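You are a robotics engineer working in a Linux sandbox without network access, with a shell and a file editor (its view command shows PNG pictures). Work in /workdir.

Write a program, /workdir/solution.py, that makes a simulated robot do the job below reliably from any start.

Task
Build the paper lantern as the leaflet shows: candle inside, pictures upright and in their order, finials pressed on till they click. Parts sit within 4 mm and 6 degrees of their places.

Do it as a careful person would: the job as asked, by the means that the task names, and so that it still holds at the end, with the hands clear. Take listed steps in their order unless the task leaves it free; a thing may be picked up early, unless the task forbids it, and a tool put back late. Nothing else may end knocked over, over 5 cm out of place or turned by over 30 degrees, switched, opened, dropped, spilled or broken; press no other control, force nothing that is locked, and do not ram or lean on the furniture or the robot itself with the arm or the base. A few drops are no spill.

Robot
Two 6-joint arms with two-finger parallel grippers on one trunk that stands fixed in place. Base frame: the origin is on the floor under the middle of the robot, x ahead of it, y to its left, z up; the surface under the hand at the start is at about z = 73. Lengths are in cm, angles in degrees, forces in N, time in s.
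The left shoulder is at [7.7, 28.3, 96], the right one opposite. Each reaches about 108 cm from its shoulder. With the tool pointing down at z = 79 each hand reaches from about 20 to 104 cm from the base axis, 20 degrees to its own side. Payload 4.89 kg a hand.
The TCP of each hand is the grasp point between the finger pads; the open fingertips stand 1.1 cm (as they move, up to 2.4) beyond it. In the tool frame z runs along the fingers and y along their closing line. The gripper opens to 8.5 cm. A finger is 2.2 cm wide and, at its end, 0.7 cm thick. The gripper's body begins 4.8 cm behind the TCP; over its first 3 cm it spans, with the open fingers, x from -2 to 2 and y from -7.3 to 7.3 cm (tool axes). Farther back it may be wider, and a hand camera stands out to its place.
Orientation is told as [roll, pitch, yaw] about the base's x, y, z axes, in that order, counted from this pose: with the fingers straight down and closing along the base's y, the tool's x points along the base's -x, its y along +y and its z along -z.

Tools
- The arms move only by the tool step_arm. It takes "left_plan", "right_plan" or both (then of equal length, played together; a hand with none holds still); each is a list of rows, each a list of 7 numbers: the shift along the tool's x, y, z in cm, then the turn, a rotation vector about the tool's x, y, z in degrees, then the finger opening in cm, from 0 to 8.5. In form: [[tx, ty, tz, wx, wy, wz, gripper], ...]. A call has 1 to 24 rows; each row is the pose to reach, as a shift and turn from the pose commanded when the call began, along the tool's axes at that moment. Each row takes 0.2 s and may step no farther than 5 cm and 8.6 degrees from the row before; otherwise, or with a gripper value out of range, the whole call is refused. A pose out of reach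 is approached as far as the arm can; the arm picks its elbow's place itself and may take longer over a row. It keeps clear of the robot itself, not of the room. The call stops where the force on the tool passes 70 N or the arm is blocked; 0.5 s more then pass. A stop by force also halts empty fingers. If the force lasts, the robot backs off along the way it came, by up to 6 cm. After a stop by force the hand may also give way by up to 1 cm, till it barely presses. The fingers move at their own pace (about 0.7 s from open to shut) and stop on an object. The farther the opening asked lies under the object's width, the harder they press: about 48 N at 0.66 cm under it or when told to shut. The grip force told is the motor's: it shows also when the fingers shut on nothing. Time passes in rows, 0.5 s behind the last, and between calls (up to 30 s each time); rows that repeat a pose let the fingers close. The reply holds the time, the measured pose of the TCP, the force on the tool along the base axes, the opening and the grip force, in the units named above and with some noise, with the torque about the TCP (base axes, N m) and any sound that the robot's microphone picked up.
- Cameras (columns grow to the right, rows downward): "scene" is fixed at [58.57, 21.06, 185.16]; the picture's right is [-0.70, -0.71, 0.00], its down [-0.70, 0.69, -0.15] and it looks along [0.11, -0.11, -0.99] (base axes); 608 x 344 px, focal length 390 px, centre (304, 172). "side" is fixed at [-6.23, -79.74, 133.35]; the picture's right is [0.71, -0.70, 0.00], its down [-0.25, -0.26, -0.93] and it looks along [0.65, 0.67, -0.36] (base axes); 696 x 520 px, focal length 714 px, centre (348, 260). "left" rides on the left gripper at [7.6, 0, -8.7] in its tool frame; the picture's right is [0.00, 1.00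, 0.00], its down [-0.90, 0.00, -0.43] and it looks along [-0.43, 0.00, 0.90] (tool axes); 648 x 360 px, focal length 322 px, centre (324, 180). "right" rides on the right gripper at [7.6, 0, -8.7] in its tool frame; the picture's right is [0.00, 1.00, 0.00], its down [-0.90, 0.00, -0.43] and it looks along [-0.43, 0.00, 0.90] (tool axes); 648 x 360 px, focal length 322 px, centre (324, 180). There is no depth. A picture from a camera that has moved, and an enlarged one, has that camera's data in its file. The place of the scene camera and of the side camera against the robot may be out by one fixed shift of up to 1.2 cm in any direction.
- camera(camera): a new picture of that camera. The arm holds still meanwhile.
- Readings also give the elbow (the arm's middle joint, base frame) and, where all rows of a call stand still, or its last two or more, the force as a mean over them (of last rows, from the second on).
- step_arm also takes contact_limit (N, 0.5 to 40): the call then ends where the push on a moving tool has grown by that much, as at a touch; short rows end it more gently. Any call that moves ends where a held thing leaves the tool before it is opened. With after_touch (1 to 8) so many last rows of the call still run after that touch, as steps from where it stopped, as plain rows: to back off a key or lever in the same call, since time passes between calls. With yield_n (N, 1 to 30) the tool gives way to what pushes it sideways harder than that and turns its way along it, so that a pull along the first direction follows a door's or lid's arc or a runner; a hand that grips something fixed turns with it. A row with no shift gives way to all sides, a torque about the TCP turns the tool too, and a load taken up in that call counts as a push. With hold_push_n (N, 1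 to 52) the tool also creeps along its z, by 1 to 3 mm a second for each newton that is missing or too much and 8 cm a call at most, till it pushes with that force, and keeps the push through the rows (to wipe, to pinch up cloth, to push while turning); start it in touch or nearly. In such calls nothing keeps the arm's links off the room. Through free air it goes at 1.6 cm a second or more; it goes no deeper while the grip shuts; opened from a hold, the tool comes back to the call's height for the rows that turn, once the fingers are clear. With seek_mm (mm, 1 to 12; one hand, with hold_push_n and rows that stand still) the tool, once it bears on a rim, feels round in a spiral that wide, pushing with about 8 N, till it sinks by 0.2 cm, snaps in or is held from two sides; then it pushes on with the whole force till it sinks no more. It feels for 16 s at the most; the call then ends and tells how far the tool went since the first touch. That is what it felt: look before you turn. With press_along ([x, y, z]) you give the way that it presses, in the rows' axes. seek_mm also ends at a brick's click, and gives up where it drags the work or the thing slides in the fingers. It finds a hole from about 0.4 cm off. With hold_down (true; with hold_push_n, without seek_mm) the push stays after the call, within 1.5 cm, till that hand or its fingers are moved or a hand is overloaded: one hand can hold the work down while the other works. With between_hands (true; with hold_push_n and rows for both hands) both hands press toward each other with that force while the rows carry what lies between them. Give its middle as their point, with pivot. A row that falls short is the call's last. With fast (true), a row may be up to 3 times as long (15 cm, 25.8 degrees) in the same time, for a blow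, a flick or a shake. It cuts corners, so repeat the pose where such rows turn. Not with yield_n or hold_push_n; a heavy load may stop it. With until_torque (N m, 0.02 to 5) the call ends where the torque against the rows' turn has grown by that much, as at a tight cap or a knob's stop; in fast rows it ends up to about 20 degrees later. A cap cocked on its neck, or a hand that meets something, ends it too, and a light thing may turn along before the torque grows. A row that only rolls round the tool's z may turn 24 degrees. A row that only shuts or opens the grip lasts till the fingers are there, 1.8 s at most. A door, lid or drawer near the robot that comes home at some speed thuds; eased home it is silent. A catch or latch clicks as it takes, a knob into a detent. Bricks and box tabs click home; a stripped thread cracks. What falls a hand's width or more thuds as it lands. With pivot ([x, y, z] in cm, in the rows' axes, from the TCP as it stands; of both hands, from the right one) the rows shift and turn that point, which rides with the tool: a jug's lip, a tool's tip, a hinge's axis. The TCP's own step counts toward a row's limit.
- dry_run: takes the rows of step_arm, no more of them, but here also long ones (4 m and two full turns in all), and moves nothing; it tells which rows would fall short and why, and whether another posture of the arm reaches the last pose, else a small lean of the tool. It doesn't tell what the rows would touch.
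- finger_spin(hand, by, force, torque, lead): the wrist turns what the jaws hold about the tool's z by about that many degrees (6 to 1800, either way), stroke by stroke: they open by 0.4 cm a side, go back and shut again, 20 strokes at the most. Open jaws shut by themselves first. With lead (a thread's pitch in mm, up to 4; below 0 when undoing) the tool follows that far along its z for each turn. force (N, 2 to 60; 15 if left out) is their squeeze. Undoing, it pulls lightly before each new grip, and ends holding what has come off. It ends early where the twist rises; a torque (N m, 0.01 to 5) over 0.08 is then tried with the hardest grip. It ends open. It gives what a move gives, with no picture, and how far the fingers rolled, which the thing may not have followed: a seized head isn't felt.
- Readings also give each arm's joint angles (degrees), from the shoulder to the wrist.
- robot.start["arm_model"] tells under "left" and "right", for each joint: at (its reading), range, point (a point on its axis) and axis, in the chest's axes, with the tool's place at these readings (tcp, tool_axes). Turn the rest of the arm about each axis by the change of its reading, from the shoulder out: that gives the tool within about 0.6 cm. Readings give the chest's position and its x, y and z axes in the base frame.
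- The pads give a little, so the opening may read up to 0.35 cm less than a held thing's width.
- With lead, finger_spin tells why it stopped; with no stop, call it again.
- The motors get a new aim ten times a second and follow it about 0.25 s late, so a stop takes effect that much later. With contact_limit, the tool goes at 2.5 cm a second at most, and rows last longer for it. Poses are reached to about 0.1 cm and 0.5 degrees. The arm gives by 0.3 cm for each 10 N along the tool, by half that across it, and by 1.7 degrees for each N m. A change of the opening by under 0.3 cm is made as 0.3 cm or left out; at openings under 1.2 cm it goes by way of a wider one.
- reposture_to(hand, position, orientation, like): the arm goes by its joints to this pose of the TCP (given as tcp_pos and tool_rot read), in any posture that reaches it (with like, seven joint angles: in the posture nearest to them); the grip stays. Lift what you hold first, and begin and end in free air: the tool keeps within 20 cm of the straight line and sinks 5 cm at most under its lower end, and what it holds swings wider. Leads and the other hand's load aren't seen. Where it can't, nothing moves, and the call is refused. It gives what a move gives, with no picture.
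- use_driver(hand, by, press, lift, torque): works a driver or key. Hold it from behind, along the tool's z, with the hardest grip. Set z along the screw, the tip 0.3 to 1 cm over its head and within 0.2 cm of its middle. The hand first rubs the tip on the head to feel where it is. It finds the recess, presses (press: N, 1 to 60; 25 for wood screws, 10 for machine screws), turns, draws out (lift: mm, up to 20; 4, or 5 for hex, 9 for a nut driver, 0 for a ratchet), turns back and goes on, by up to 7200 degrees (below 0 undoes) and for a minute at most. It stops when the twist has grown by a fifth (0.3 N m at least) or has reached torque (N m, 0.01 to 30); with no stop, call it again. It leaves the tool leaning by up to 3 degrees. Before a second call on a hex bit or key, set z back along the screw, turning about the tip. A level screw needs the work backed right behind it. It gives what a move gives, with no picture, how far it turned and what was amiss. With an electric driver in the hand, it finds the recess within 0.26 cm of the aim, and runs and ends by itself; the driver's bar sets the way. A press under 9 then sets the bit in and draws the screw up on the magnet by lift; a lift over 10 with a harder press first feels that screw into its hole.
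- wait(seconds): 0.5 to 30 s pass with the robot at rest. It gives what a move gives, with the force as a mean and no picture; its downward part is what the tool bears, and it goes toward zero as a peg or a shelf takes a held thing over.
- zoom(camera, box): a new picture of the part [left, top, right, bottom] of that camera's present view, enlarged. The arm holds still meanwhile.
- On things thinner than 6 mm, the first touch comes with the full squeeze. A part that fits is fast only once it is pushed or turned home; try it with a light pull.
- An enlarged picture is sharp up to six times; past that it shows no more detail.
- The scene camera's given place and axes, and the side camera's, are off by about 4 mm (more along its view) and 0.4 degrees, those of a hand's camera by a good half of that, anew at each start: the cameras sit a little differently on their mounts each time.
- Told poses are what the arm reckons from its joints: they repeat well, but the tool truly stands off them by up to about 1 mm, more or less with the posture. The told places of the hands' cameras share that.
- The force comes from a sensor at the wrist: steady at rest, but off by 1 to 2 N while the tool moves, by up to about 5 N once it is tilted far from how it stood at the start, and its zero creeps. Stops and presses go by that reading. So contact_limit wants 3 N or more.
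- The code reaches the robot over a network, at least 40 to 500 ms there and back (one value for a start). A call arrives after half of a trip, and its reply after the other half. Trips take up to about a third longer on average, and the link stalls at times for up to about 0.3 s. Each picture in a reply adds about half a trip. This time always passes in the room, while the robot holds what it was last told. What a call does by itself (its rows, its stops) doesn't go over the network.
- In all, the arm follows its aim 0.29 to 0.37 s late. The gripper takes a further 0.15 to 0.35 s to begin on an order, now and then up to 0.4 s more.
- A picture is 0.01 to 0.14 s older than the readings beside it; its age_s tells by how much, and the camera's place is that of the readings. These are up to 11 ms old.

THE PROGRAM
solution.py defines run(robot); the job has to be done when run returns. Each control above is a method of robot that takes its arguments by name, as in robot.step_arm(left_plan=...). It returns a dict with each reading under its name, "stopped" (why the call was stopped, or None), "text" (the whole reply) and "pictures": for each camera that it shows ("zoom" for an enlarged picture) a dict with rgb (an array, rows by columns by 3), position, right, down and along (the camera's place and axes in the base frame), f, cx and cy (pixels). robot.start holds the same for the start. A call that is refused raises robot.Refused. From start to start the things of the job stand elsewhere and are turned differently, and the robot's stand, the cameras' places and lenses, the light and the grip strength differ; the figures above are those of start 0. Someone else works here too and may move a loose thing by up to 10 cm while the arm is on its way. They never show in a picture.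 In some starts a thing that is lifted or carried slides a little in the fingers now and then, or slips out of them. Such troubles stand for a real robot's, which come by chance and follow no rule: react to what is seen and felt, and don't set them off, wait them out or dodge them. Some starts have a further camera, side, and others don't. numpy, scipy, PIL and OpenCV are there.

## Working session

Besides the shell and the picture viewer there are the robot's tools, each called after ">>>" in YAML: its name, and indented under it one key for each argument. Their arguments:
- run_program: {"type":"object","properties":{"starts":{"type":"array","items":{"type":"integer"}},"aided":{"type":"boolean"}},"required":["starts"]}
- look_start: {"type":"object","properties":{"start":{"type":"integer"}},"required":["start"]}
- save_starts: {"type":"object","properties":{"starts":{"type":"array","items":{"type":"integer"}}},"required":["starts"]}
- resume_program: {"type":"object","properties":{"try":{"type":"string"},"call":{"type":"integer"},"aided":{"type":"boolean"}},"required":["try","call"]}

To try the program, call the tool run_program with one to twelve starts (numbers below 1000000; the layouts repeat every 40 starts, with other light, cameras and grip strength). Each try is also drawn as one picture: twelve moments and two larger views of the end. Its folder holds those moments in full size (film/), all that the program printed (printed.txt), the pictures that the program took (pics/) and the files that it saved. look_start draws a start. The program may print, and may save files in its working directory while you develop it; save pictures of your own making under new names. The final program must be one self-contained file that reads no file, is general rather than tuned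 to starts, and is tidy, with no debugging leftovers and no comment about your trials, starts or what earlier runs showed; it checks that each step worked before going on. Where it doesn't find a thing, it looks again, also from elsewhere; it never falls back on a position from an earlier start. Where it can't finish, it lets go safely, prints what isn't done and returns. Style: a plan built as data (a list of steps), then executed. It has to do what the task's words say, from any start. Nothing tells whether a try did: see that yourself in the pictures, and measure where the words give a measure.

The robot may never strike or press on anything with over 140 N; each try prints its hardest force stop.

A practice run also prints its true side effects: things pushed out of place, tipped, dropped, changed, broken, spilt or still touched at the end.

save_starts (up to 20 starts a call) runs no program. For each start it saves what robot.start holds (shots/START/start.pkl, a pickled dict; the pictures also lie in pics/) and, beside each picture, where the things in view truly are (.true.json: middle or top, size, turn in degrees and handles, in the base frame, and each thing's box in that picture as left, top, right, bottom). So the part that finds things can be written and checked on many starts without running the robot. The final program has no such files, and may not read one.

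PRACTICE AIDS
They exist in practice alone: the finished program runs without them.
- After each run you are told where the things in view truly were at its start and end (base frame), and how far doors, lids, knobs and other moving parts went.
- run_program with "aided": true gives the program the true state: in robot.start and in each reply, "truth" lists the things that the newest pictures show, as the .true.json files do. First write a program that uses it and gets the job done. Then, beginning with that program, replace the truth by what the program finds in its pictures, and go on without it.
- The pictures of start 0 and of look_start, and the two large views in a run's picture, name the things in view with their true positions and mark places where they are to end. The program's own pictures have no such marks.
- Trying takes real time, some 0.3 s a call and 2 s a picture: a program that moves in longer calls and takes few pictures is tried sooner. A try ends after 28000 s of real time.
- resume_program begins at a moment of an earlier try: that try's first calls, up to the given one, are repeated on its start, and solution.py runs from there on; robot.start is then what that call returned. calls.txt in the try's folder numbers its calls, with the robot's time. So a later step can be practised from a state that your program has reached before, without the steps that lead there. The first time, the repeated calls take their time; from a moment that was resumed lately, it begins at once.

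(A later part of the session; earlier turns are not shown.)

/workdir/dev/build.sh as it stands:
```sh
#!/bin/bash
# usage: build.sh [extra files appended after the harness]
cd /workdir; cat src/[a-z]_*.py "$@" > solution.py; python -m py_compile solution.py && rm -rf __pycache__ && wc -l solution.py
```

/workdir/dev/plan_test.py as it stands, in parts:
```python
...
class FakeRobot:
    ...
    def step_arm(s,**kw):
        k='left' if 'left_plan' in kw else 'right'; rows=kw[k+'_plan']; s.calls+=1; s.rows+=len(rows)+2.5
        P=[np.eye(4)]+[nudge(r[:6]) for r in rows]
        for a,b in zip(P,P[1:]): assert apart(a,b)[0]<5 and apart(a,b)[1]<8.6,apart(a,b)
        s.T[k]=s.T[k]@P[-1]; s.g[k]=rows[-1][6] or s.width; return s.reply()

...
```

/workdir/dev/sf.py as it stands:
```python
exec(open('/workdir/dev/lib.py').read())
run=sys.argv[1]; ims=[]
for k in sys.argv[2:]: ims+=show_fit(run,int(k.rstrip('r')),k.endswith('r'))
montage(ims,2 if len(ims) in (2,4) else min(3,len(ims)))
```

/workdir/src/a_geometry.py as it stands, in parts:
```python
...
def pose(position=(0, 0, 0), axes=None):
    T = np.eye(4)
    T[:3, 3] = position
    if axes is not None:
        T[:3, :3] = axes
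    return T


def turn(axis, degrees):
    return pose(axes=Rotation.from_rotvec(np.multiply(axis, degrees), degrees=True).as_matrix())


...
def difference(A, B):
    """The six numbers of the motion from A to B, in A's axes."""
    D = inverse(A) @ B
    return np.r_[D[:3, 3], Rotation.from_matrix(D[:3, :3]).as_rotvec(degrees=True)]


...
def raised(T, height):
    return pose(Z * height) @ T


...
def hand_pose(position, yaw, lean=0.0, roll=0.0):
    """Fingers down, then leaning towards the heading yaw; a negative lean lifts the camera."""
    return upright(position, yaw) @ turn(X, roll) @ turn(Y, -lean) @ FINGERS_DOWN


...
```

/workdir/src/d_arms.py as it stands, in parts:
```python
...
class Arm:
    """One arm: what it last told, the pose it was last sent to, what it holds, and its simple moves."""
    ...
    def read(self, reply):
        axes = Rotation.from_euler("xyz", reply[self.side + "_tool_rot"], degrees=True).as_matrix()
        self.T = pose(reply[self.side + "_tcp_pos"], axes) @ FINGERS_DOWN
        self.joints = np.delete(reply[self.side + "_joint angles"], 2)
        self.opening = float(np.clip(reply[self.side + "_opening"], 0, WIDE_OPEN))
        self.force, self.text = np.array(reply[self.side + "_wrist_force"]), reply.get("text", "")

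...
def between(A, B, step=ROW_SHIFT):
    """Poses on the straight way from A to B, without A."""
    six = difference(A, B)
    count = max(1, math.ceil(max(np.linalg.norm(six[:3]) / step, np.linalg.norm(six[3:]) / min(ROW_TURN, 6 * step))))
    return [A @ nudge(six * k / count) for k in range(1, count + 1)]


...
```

View /workdir/dev/a.png

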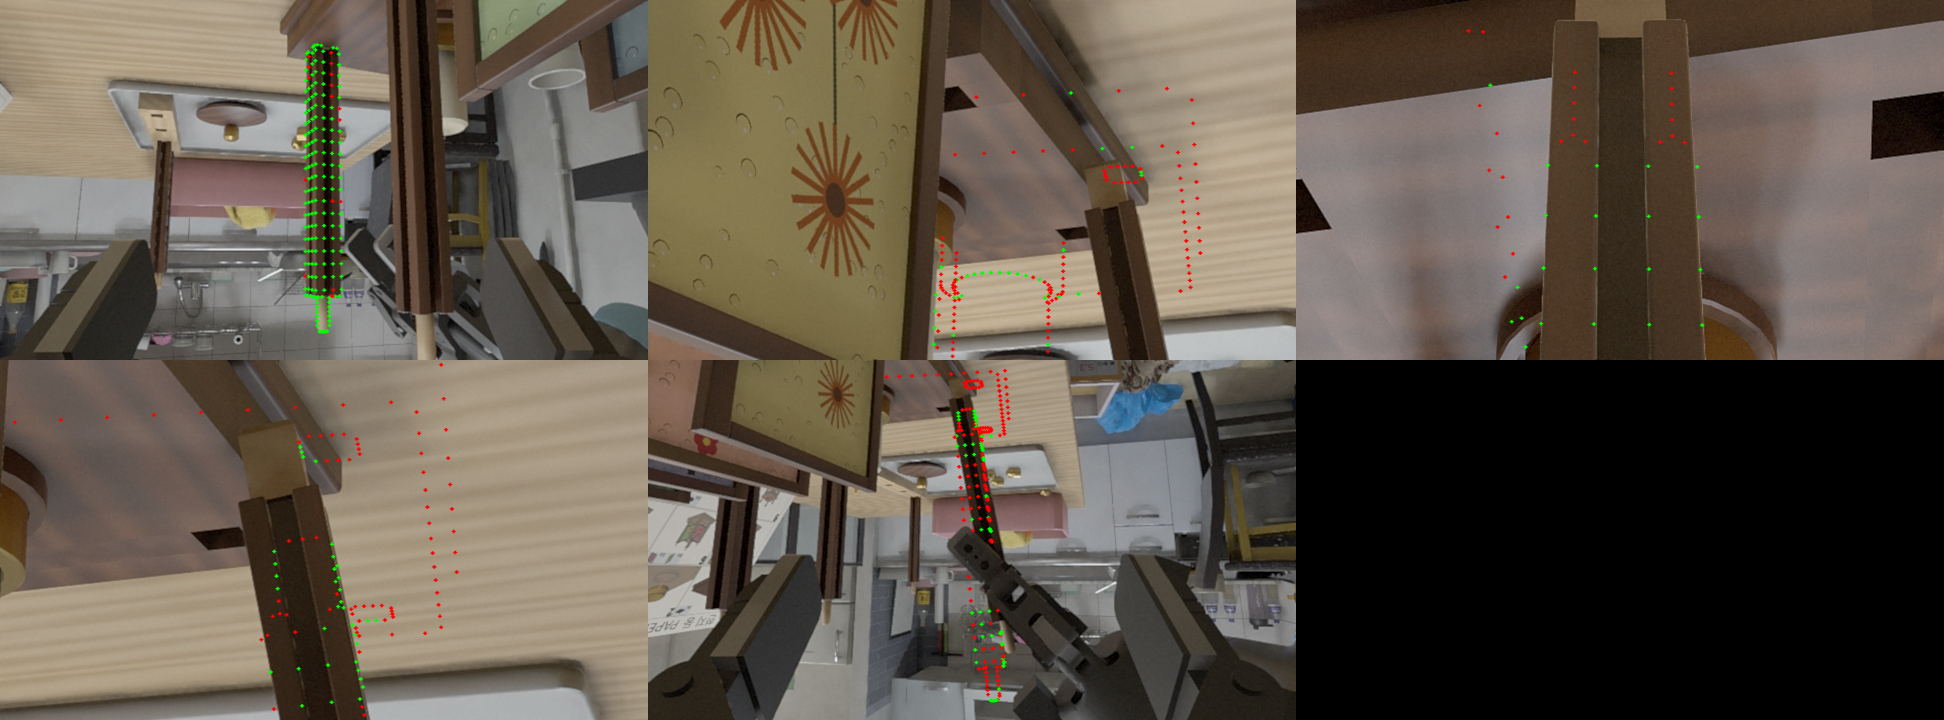

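```bash
cd /workdir; awk '/^== 6 /,0' runs/014_start31/log.txt | grep -E "hover|lower|limit': 5" | cut -c1-150; echo; awk '/^== 15 /,0' runs/014_start6/log.txt | cut -c1-230 | head -40;  grep -h -E "lower|^==" runs/014_start6/log.txt | awk '{printf "%s ", ($1=="==") ? "\n"$2 : $(NF-3)}'; awk '/^== 8 /,0' runs/014_start4/log.txt | cut -c1-200 | head -24; python dev/sf.py 014_start31 62 64
```

```text
   hover 5 calls [ 0.02 -0.04 -0.05  0.25 -0.08 -0.19]
   #178 l n=12 g=0.0 {'contact_limit': 5} -> [75.2, 4.95, 87.71] [0.2, -44.9, -10.8] o=1.8 F=[1.2, 0.2, 0.1] stopped in row 11 (left hand): the force 
   lower post left 1.69 ((0, 0, 0),)
   hover 1 calls [ 0.04 -0.01  0.02  0.26 -0.12  0.07]
   #188 l n=13 g=0.0 {'contact_limit': 5} -> [75.18, 5.03, 87.92] [0.8, -45.3, -10.7] o=1.8 F=[1.7, 0.4, 1.2] stopped in row 9 (left hand): the force 
   lower post left 1.90 ((0, 0, 0),)
   hover 8 calls [-0.04 -0.01 -0.05  0.27 -0.06  0.15]
   #205 l n=12 g=0.0 {'contact_limit': 5} -> [75.13, 5.1, 87.91] [0.8, -45.3, -10.7] o=1.8 F=[1.4, 0.7, 1.0] stopped in row 9 (left hand): the force o
   lower post left 1.92 ((0, 0.07, 0),)
   hover 1 calls [-0.01  0.03  0.02  0.32 -0.09  0.04]
   #215 l n=13 g=0.0 {'contact_limit': 5} -> [75.21, 5.02, 87.93] [0.8, -45.3, -10.7] o=1.8 F=[1.6, 0.7, 0.9] stopped in row 9 (left hand): the force 
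   lower post left 1.92 ((0, -0.07, 0),)
   hover 6 calls [-0.02  0.01 -0.05  0.35  0.02  0.08]
   #230 l n=12 g=0.0 {'contact_limit': 5} -> [75.24, 5.02, 87.93] [0.8, -45.3, -10.7] o=1.8 F=[1.4, 0.7, 0.9] stopped in row 8 (left hand): the force 
   lower post left 1.94 ((0.09, 0, 0),)
   hover 3 calls [-0.   -0.01 -0.02 -0.1   0.23 -0.04]
   #242 l n=12 g=0.0 {'contact_limit': 5} -> [75.15, 5.13, 87.91] [0.3, -45.0, -10.3] o=1.8 F=[1.8, 0.6, 1.0] stopped in row 8 (left hand): the force 
   lower post left 1.91 ((-0.09, 0, 0),)
   hover 1 calls [ 0.03  0.01 -0.    0.24 -0.04 -0.05]
   #252 l n=12 g=0.0 {'contact_limit': 5} -> [75.24, 5.2, 87.91] [0.8, -45.3, -10.7] o=1.8 F=[1.9, 0.7, 0.7] stopped in row 8 (left hand): the force o
   lower post left 1.90 ((0, 0.14, 0),)
   hover 1 calls [ 0.04  0.03 -0.03  0.3  -0.01  0.01]
   #262 l n=12 g=0.0 {'contact_limit': 5} -> [75.17, 4.9, 87.76] [0.7, -45.2, -10.7] o=1.8 F=[1.3, 0.3, 0.4] stopped in row 7 (left hand): the force o
   lower post left 1.77 ((0, -0.14, 0),)

== 15 lattice strip 4 call 398 t=705 real=1113
   move strip (np.float64(0.68), 'right', array([0.  , 0.  , 4.49, 0.  , 0.  , 0.  ]), 0) 0.3s
   #399 l n=14 g=8.5  -> [49.93, 47.96, 113.04] [-0.1, -0.1, 0.3] o=8.52 F=[0.4, 0.8, -0.2]  
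   #400 r n=12 g=4.7  -> [79.83, -18.35, 84.46] [-0.1, -0.2, 81.8] o=4.68 F=[-0.5, -0.2, 0.1]  
   fit104 [125] strip 1.00 [ 0.13  0.02 -0.   -0.02  0.    0.29]
   #402 r n=3 g=2.2  -> [79.79, -18.22, 84.45] [0.0, -0.2, 81.7] o=2.19 F=[-0.2, -0.2, 0.0]  
   #403 r n=3 g=2.2  -> [79.79, -18.19, 80.47] [0.0, -0.2, 81.7] o=2.19 F=[-0.3, -0.5, 0.3]  
   #404 r n=8 g=2.2 {'contact_limit': 7} -> [79.77, -18.24, 78.0] [0.0, -0.2, 81.7] o=2.19 F=[-0.3, -0.3, 0.1]  
   #405 r n=2 g=0.0  -> [79.77, -18.23, 77.99] [-0.1, -0.2, 82.2] o=0.48 F=[-0.1, -0.3, 0.0]  
   #406 r n=8 g=0.0 {'contact_limit': 20} -> [79.74, -18.23, 81.93] [0.0, -0.2, 82.2] o=0.48 F=[-0.1, -0.4, -0.6]  
   #407 r n=13 g=0.0  -> [67.61, 16.69, 101.48] [0.1, -0.2, 86.4] o=0.48 F=[-0.3, -0.4, -0.2]  
   #408 l n=9 g=8.5  -> [56.65, 22.99, 107.17] [0.1, -52.2, -30.0] o=8.52 F=[0.2, 2.1, -0.9]  
   fit105 [126] plinth+ 0.85 [ 0.05 -0.11 -0.    0.    0.    0.13]
   fit106 [127, 128] strip 0.97 [-0.02  0.05 -0.13 -0.07 -0.08 -0.25] | post 0.76 [-0.    0.01  0.06 -0.13 -0.46  0.08] | post 0.66 [ 0.05  0.01 -0.06  0.39  0.5   0.27]
   #412 r n=4 g=0.0  -> [67.61, 16.65, 100.13] [-0.2, 0.1, 84.5] o=0.48 F=[-0.6, -0.1, 0.2]  
   fit107 [129, 130] strip 0.97 [-0.02  0.01  0.    0.11 -0.09 -0.06] | post 0.87 [-0.    0.01  0.03  0.07 -0.05  0.07] | post 0.83 [ 0.05  0.   -0.04  0.11  0.01  0.23]
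   #415 r n=6 g=0.0 {'contact_limit': 4} -> [67.67, 16.59, 97.77] [-0.1, 0.1, 84.0] o=0.48 F=[0.2, -0.2, 0.3]  
   hover 1 calls [-0.01  0.   -0.02 -0.05  0.11 -0.08]
   #417 r n=12 g=0.0 {'contact_limit': 5} -> [67.66, 16.6, 97.56] [-0.2, -0.3, 84.0] o=0.48 F=[-0.3, -0.4, 0.5] stopped in row 8 (right hand): the force on the tool changed 
   lower strip left 3.73 ((0, 0, 0),)
   #418 r n=6 g=0.0  -> [67.69, 16.64, 100.07] [0.1, 0.1, 84.0] o=0.48 F=[-0.4, -0.3, -0.5]  
   fit108 [131, 132] strip 0.97 [ 0.01  0.01 -0.    0.05 -0.05 -0.05] | post 0.84 [0.   0.01 0.01 0.   0.02 0.03] | post 0.85 [ 0.04  0.01 -0.01  0.   -0.06  0.03]
   #421 r n=2 g=0.0  -> [67.69, 16.65, 100.08] [0.1, 0.1, 84.0] o=0.48 F=[-0.3, -0.4, -0.4]  
   fit109 [133, 134] strip 0.98 [ 0.01 -0.01  0.01 -0.01  0.02  0.03] | post 0.88 [ 0.    0.01 -0.    0.01  0.01  0.12] | post 0.87 [ 0.03  0.01 -0.    0.   -0.1  -0.02]
   #424 r n=6 g=0.0 {'contact_limit': 4} -> [67.67, 16.65, 97.79] [0.1, 0.1, 84.0] o=0.48 F=[0.1, 0.0, 0.1]  
   hover 4 calls [ 0.    0.02 -0.03 -0.28  0.37 -0.04]
   #429 r n=12 g=0.0 {'contact_limit': 5} -> [67.66, 16.69, 97.58] [-0.3, -0.1, 84.0] o=0.48 F=[-0.2, -0.6, 0.2] stopped in row 9 (right hand): the force on the tool changed 
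   lower strip left 3.74 ((0, 0, 0),)
   #430 r n=6 g=0.0  -> [67.69, 16.59, 100.15] [-0.1, 0.3, 84.0] o=0.48 F=[-0.1, -0.4, -0.2]  
   fit110 [135, 136] strip 0.97 [-0.02 -0.01  0.02 -0.14 -0.01  0.08] | post 0.90 [ 0.    0.01 -0.01  0.08  0.04 -0.01] | post 0.81 [ 0.02  0.   -0.    0.03 -0.04 -0.09]
   #433 r n=2 g=0.0  -> [67.69, 16.59, 100.16] [-0.1, 0.2, 84.0] o=0.48 F=[-0.2, -0.4, -0.3]  
   fit111 [137, 138] strip 0.98 [ 0.    0.   -0.01 -0.03  0.11  0.05] | post 0.88 [ 0.    0.01 -0.    0.03 -0.    0.21] | post 0.84 [ 0.02  0.   -0.01  0.03 -0.05  0.03]
   #436 r n=6 g=0.0 {'contact_limit': 4} -> [67.68, 16.63, 97.79] [-0.1, 0.2, 84.0] o=0.48 F=[-0.4, -0.5, 0.1]  
   hover 8 calls [ 0.04 -0.02 -0.04  0.49 -0.03 -0.15]
   #445 r n=12 g=0.0 {'contact_limit': 5} -> [67.69, 16.65, 97.57] [0.3, -0.2, 84.0] o=0.48 F=[-0.6, 0.0, 0.3] stopped in row 9 (right hand): the force on the tool changed 
   lower strip left 3.72 ((0, 0.07, 0),)
   #446 r n=6 g=0.0  -> [67.65, 16.6, 100.12] [0.3, -0.3, 84.0] o=0.48 F=[-0.2, -0.4, -0.3]  
   fit112 [139, 140] strip 0.97 [ 0.   -0.    0.   -0.01 -0.02  0.13] | post 0.87 [-0.    0.01 -0.01 -0.01 -0.    0.02] | post 0.86 [ 0.02  0.    0.   -0.05 -0.14 -0.05]
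   #449 r n=2 g=0.0  -> [67.66, 16.59, 100.13] [-0.1, 0.0, 84.5] o=0.48 F=[-0.1, -0.4, -0.3]  
   fit113 [141, 142] strip 0.99 [ 0.   -0.01  0.01 -0.16 -0.04 -0.17] | post 0.87 [ 0.    0.01 -0.    0.02 -0.01  0.07] | post 0.92 [ 0.01  0.    0.    0.02 -0.04 -0.06]

0 
1 
2 0.08 
3 -0.04 
4 0.04 
5 0.06 
6 -0.02 
7 -0.03 
8 0.00 
9 -0.02 
10 0.06 
11 0.03 
12 0.01 
13 0.08 
14 0.07 
15 3.73 3.74 3.72 3.71 3.71 3.72 3.74 3.75 == 8 bamboo panel call 214 t=355 real=517
   move bamboo panel (np.float64(2.69), 'left', array([  0.18,  -0.  ,  13.97,   0.  , -12.  , 180.  ]), 180) 0.4s
   #215 r n=15 g=8.5  -> [49.77, -47.97, 113.04] [0.1, 0.0, -0.1] o=8.52 F=[-0.2, -0.3, -0.4]  
   #216 l n=16 g=4.7  -> [80.83, -11.4, 93.68] [0.1, -12.0, -90.0] o=4.68 F=[0.5, 0.5, 0.1]  
   fit69 [72] bamboo panel 0.91 [-0.03 -0.05  0.    1.06  0.   -0.77]
   #218 l n=3 g=2.2  -> [81.19, -11.36, 93.72] [-0.8, -11.9, -90.3] o=2.21 F=[0.3, 1.0, -0.1]  
   #219 l n=3 g=2.2  -> [81.23, -11.41, 89.78] [-0.9, -11.9, -90.3] o=2.21 F=[0.0, 0.6, 0.4]  
   #220 l n=8 g=2.2 {'contact_limit': 7} -> [81.19, -11.42, 87.28] [-0.9, -11.9, -90.3] o=2.21 F=[0.3, 0.9, 1.0]  
   #221 l n=2 g=0.0  -> [81.18, -11.42, 87.28] [-0.9, -11.9, -90.3] o=0.48 F=[-0.2, 1.1, 1.2]  
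   #222 l n=10 g=0.0 {'contact_limit': 20} -> [81.22, -11.45, 92.29] [-0.8, -11.9, -90.3] o=0.48 F=[0.0, 0.4, -0.3]  
Traceback (most recent call last):
  File "solution.py", line 1760, in run
    try: step(bench, *args)
         ~~~~^^^^^^^^^^^^^^
  File "solution.py", line 1640, in fit_panel
    join(bench, loose(bench, name + " panel")[0], groove_seat(bench, number, 0), bench.arms[::-1])
    ~~~~^^^^^^^^^^^^^^^^^^^^^^^^^^^^^^^^^^^^^^^^^^^^^^^^^^^^^^^^^^^^^^^^^^^^^^^^^^^^^^^^^^^^^^^^^^
  File "solution.py", line 1531, in join
    bench.travel(arm, raised(seat.home(angle), seat.clear + 1.8) @ inverse(arm.grip))
    ~~~~~~~~~~~~^^^^^^^^^^^^^^^^^^^^^^^^^^^^^^^^^^^^^^^^^^^^^^^^^^^^^^^^^^^^^^^^^^^^^
  File "solution.py", line 924, in travel
    raise Trouble(f"the {arm.side} hand has no clear way")
<run_path>.Trouble: the left hand has no clear way
```

View /workdir/dev/a.png

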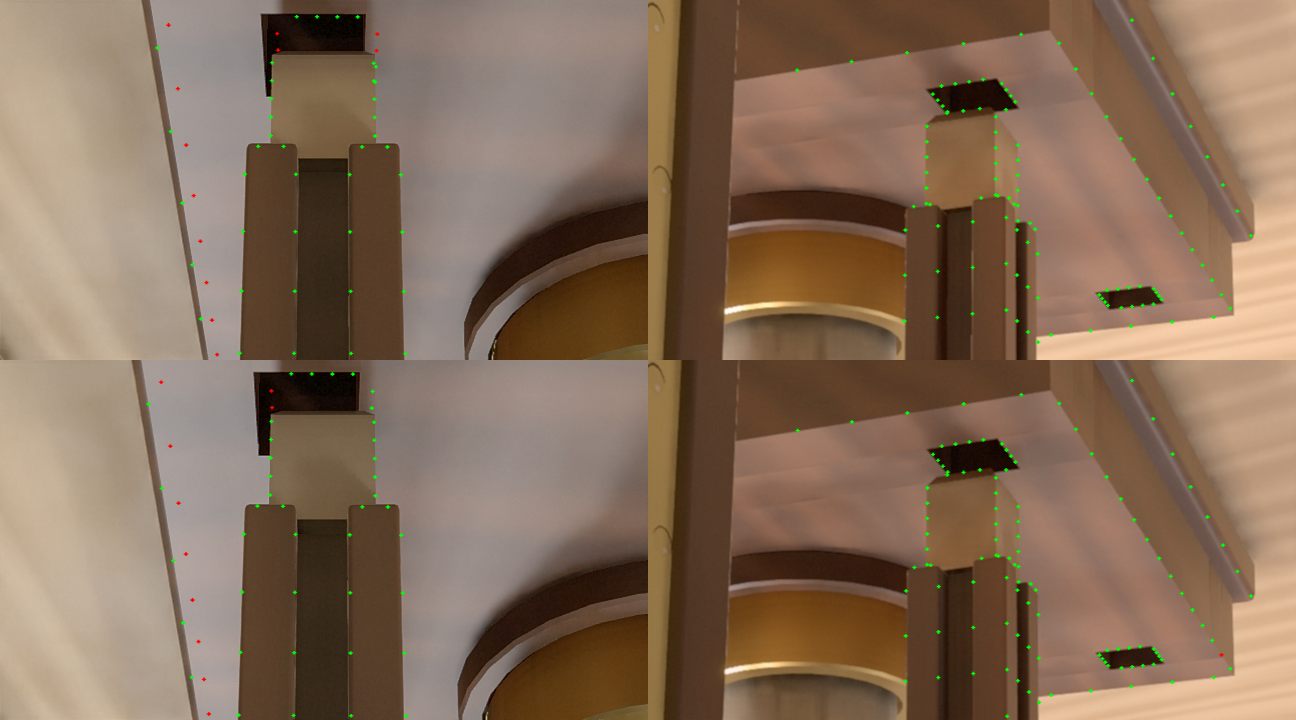

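```bash
cd /workdir; python dev/sf.py 014_start6 106 109
```

```text
(no output)
```

View /workdir/dev/a.png

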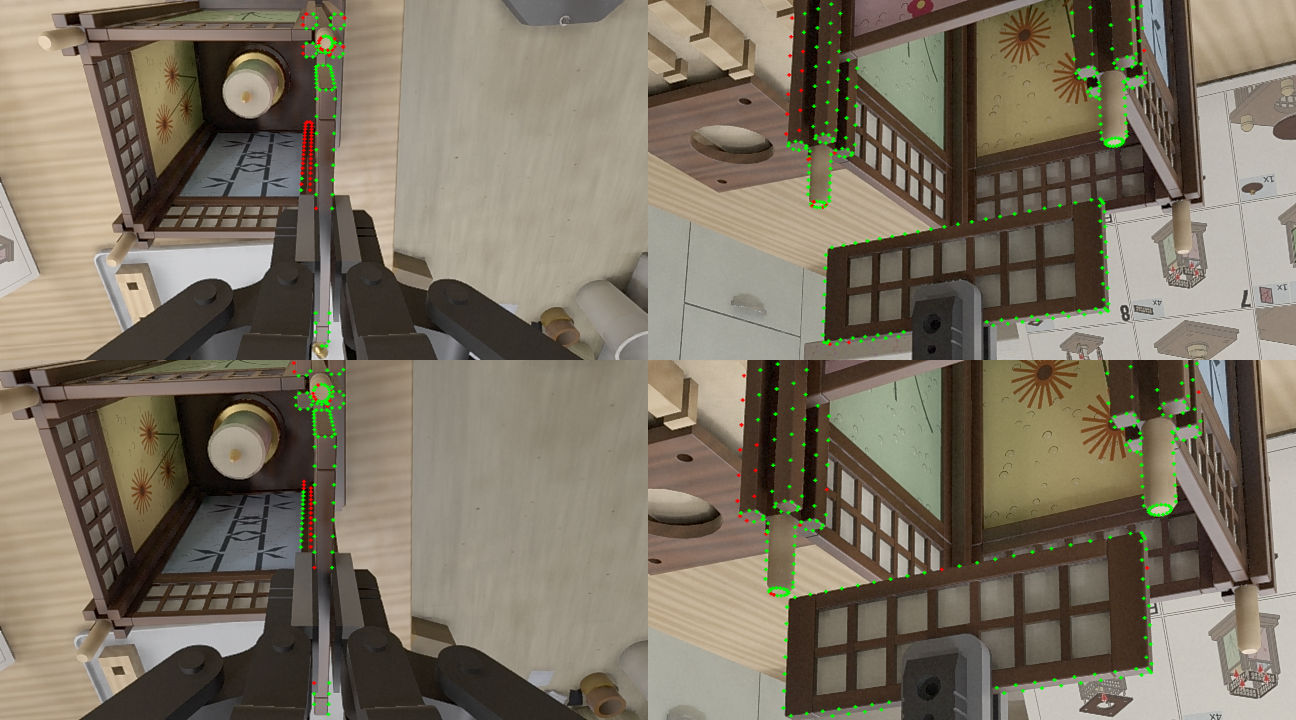

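```bash
cd /workdir; cat > dev/r3.py <<'EOF'
import pickle
np.set_printoptions(suppress=True, linewidth=200)
def run(robot):
    f=open('log.txt','w')
    side='right'
    arm=Arm(robot,side); aim=arm.T.copy()
    T0=hand_pose((74,-2,104),74)
    def go(P,tag,**kw):
        nonlocal aim
        r=robot.step_arm(**{side+'_plan':[[*map(float,difference(aim,T)),8.5] for T in P]},**kw); arm.read(r); aim=P[-1]
        R=lambda T: np.round(Rotation.from_matrix(T[:3,:3]@T0[:3,:3].T).as_rotvec(degrees=True),2)
        print(tag,np.round(aim[:3,3]-T0[:3,3],2),R(aim),'->',np.round(arm.T[:3,3]-T0[:3,3],2),R(arm.T),file=f,flush=True); return r
    go(between(aim,T0)+[T0],'start')
    for k in range(12): go([pose(0.025*X)@aim],'x')
    for k in range(12): go([pose(0.025*Y)@aim],'y')
    for k in range(6): go([pose(-0.025*Y)@aim],'-y')
    for k in range(10): go([pose(aim[:3,3],turn(X,0.15)[:3,:3]@aim[:3,:3])],'rx')
    for k in range(6): go([pose(aim[:3,3],turn(X,-0.15)[:3,:3]@aim[:3,:3])],'-rx')
    for k in range(8): go([raised(aim,-0.08*j) for j in range(1,6)],'z',contact_limit=5)
    for k in range(3): go([aim]*3,'still')
EOF
dev/build.sh dev/r3.py
```

```text
1696 solution.py
```

>>> run_program:
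  starts: [23]

```text
start 23: the program ran to its end; ended at 60 s after 58 calls; force stops 0; side effects: none; picture: runs/015_start23/film.png
truly, at the start (base frame, cm): lantern plinth middle [76.7, -2.7, 74.8], turned 5.0 degrees; lantern post middle [92.0, 39.5, 84.0], turned -90.0 degrees; lantern post middle [92.0, 33.5, 84.0], turned -90.0 degrees; lantern post middle [92.0, 27.5, 84.0], turned -90.0 degrees; lantern post middle [92.0, 21.5, 84.0], turned -90.0 degrees; plum panel middle [71.1, -25.9, 80.1], turned -86.0 degrees; lattice strip middle [79.8, -38.1, 75.1], turned -86.0 degrees; orchid panel middle [79.1, -25.4, 80.1], turned -86.0 degrees; lattice strip middle [75.8, -38.4, 75.1], turned -86.0 degrees; chrysanthemum panel middle [67.1, -26.1, 80.1], turned -86.0 degrees; lattice strip middle [71.8, -38.6, 75.1], turned -86.0 degrees; bamboo panel middle [75.1, -25.6, 80.1], turned -86.0 degrees; lattice strip middle [67.8, -38.9, 75.1], turned -86.0 degrees; candle holder middle [86.0, 20.4, 74.5], turned -66.0 degrees; battery candle middle [76.2, 41.7, 77.4], turned -67.0 degrees; top frame middle [89.4, -36.1, 74.9], turned -86.0 degrees
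truly, at the end (base frame, cm): lantern plinth middle [76.7, -2.7, 74.8], turned 5.0 degrees; lantern post middle [92.0, 39.5, 84.0], turned -90.0 degrees; lantern post middle [92.0, 33.5, 84.0], turned -90.0 degrees; lantern post middle [92.0, 27.5, 84.0], turned -90.0 degrees; lantern post middle [92.0, 21.5, 84.0], turned -90.0 degrees; plum panel middle [71.1, -25.9, 80.1], turned -86.0 degrees; lattice strip middle [79.8, -38.1, 75.1], turned -86.0 degrees; orchid panel middle [79.1, -25.4, 80.1], turned -86.0 degrees; lattice strip middle [75.8, -38.4, 75.1], turned -86.0 degrees; chrysanthemum panel middle [67.1, -26.1, 80.1], turned -86.0 degrees; lattice strip middle [71.8, -38.6, 75.1], turned -86.0 degrees; bamboo panel middle [75.1, -25.6, 80.1], turned -86.0 degrees; lattice strip middle [67.8, -38.9, 75.1], turned -86.0 degrees; candle holder middle [86.0, 20.4, 74.5], turned -66.0 degrees; battery candle middle [76.2, 41.7, 77.4], turned -67.0 degrees; top frame middle [89.4, -36.1, 74.9], turned -86.0 degrees
```

```bash
cd /workdir; cat runs/015_start23/log.txt | sed 's/  */ /g'
```

```text
start [0. 0. 0.] [0. 0. 0.] -> [-0.02 0.07 -0.02] [-0.16 0.15 -0.1 ]
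x [0.03 0. 0. ] [0. 0. 0.] -> [-0.01 0.05 -0.01] [-0.16 0.15 -0.2 ]
x [0.05 0. 0. ] [0. 0. 0.] -> [-0.01 0.05 -0.01] [-0.16 0.15 -0.2 ]
x [0.08 0. 0. ] [0. 0. 0.] -> [ 0.09 0.06 -0.02] [-0.16 0.15 -0.2 ]
x [0.1 0. 0. ] [0. 0. 0.] -> [ 0.09 0.06 -0.01] [-0.16 0.15 -0.2 ]
x [0.13 0. 0. ] [0. 0. 0.] -> [ 0.09 0.06 -0.01] [-0.16 0.15 -0.2 ]
x [0.15 0. 0. ] [0. 0. 0.] -> [ 0.09 0.06 -0.01] [-0.16 0.15 -0.2 ]
x [0.18 0. 0. ] [0. 0. 0.] -> [ 0.09 0.06 -0.01] [-0.16 0.15 -0.2 ]
x [0.2 0. 0. ] [0. 0. 0.] -> [0.18 0.08 0.01] [-0.16 0.15 -0.2 ]
x [0.23 0. 0. ] [0. 0. 0.] -> [0.18 0.08 0.03] [-0.16 0.15 -0.2 ]
x [0.25 0. 0. ] [0. 0. 0.] -> [0.18 0.08 0.02] [-0.16 0.15 -0.2 ]
x [0.28 0. 0. ] [0. 0. 0.] -> [0.18 0.08 0.03] [-0.16 0.15 -0.2 ]
x [0.3 0. 0. ] [0. 0. 0.] -> [0.29 0.14 0.01] [-0.16 0.15 -0.2 ]
y [0.3 0.02 0. ] [0. 0. 0.] -> [0.28 0.14 0.02] [-0.16 0.15 -0.2 ]
y [0.3 0.05 0. ] [0. 0. 0.] -> [0.28 0.14 0.01] [-0.16 0.15 -0.2 ]
y [0.3 0.07 0. ] [0. 0. 0.] -> [0.28 0.14 0.01] [-0.16 0.15 -0.2 ]
y [0.3 0.1 0. ] [0. 0. 0.] -> [0.28 0.14 0.01] [-0.16 0.15 -0.2 ]
y [0.3 0.12 0. ] [0. 0. 0.] -> [0.25 0.21 0.04] [-0.16 0.15 -0.2 ]
y [0.3 0.15 0. ] [0. 0. 0.] -> [0.25 0.21 0.03] [-0.16 0.15 -0.2 ]
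y [0.3 0.17 0. ] [0. 0. 0.] -> [0.25 0.21 0.04] [-0.16 0.15 -0.2 ]
y [0.3 0.2 0. ] [0. 0. 0.] -> [0.25 0.21 0.04] [-0.16 0.15 -0.2 ]
y [0.3 0.22 0. ] [0. 0. 0.] -> [0.25 0.21 0.03] [-0.16 0.15 -0.2 ]
y [0.3 0.25 0. ] [0. 0. 0.] -> [0.24 0.31 0.02] [-0.16 0.15 -0.2 ]
y [0.3 0.27 0. ] [0. 0. 0.] -> [0.24 0.31 0.03] [-0.16 0.15 -0.2 ]
y [0.3 0.3 0. ] [0. 0. 0.] -> [0.24 0.31 0.02] [-0.16 0.15 -0.2 ]
-y [0.3 0.27 0. ] [0. 0. 0.] -> [0.24 0.31 0.02] [-0.16 0.15 -0.2 ]
-y [0.3 0.25 0. ] [0. 0. 0.] -> [0.24 0.31 0.02] [-0.16 0.15 -0.2 ]
-y [0.3 0.22 0. ] [0. 0. 0.] -> [0.24 0.31 0.02] [-0.16 0.15 -0.2 ]
-y [0.3 0.2 0. ] [0. 0. 0.] -> [0.26 0.2 0.04] [-0.16 0.15 -0.2 ]
-y [0.3 0.17 0. ] [0. 0. 0.] -> [0.26 0.2 0.04] [-0.16 0.15 -0.2 ]
-y [0.3 0.15 0. ] [0. 0. 0.] -> [0.26 0.2 0.04] [-0.16 0.15 -0.2 ]
rx [0.3 0.15 0. ] [ 0.15 -0. -0. ] -> [0.26 0.2 0.04] [-0.16 0.15 -0.2 ]
rx [0.3 0.15 0. ] [0.3 0. 0. ] -> [0.26 0.19 0.03] [ 0.37 0.21 -0.2 ]
rx [0.3 0.15 0. ] [0.45 0. 0. ] -> [0.26 0.19 0.04] [ 0.28 0.23 -0.2 ]
rx [0.3 0.15 0. ] [0.6 0. 0. ] -> [0.26 0.19 0.03] [ 0.28 0.23 -0.2 ]
rx [0.3 0.15 0. ] [ 0.75 -0. 0. ] -> [0.25 0.17 0.06] [ 0.89 -0.15 -0.2 ]
rx [0.3 0.15 0. ] [0.9 0. 0. ] -> [0.25 0.18 0.03] [ 0.92 -0.06 -0.2 ]
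rx [0.3 0.15 0. ] [ 1.05 -0. 0. ] -> [0.25 0.18 0.04] [ 0.92 -0.06 -0.2 ]
rx [0.3 0.15 0. ] [ 1.2 -0. 0. ] -> [0.25 0.18 0.04] [ 0.92 -0.06 -0.2 ]
rx [0.3 0.15 0. ] [ 1.35 -0. 0. ] -> [0.25 0.17 0.04] [ 1.46 -0. -0.2 ]
rx [0.3 0.15 0. ] [ 1.5 -0. 0. ] -> [0.25 0.17 0.04] [ 1.46 -0. -0.2 ]
-rx [0.3 0.15 0. ] [ 1.35 -0. 0. ] -> [0.26 0.17 0.04] [ 1.46 -0. -0.2 ]
-rx [0.3 0.15 0. ] [1.2 0. 0. ] -> [0.26 0.17 0.04] [ 1.46 -0. -0.2 ]
-rx [0.3 0.15 0. ] [1.05 0. 0. ] -> [0.26 0.17 0.04] [ 0.89 -0.15 -0.2 ]
-rx [0.3 0.15 0. ] [0.9 0. 0. ] -> [0.25 0.17 0.04] [ 0.89 -0.15 -0.2 ]
-rx [0.3 0.15 0. ] [ 0.75 -0. 0. ] -> [0.25 0.18 0.04] [ 0.89 -0.15 -0.2 ]
-rx [0.3 0.15 0. ] [0.6 0. 0. ] -> [0.25 0.18 0.04] [ 0.89 -0.15 -0.2 ]
z [ 0.3 0.15 -0.4 ] [0.6 0. 0. ] -> [ 0.23 0.17 -0.4 ] [ 0.92 -0.06 -0.2 ]
z [ 0.3 0.15 -0.8 ] [0.6 0. 0. ] -> [ 0.23 0.18 -0.73] [ 0.89 -0.15 -0.2 ]
z [ 0.3 0.15 -1.2 ] [0.6 0. 0. ] -> [ 0.25 0.17 -1.15] [ 0.89 -0.15 -0.2 ]
z [ 0.3 0.15 -1.6 ] [0.6 0. 0. ] -> [ 0.23 0.18 -1.55] [ 0.92 -0.06 -0.2 ]
z [ 0.3 0.15 -2. ] [0.6 0. 0. ] -> [ 0.22 0.16 -2. ] [ 0.89 -0.15 -0.2 ]
z [ 0.3 0.15 -2.4 ] [0.6 0. 0. ] -> [ 0.25 0.18 -2.39] [ 0.89 -0.15 -0.2 ]
z [ 0.3 0.15 -2.8 ] [0.6 0. 0. ] -> [ 0.2 0.16 -2.8 ] [ 0.92 -0.06 -0.2 ]
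z [ 0.3 0.15 -3.2 ] [0.6 0. 0. ] -> [ 0.22 0.18 -3.15] [ 0.89 -0.15 -0.2 ]
still [ 0.3 0.15 -3.2 ] [0.6 0. 0. ] -> [ 0.22 0.18 -3.14] [ 0.89 -0.15 -0.2 ]
still [ 0.3 0.15 -3.2 ] [0.6 0. 0. ] -> [ 0.22 0.18 -3.14] [ 0.89 -0.15 -0.2 ]
still [ 0.3 0.15 -3.2 ] [0.6 0. 0. ] -> [ 0.22 0.18 -3.14] [ 0.89 -0.15 -0.2 ]
```

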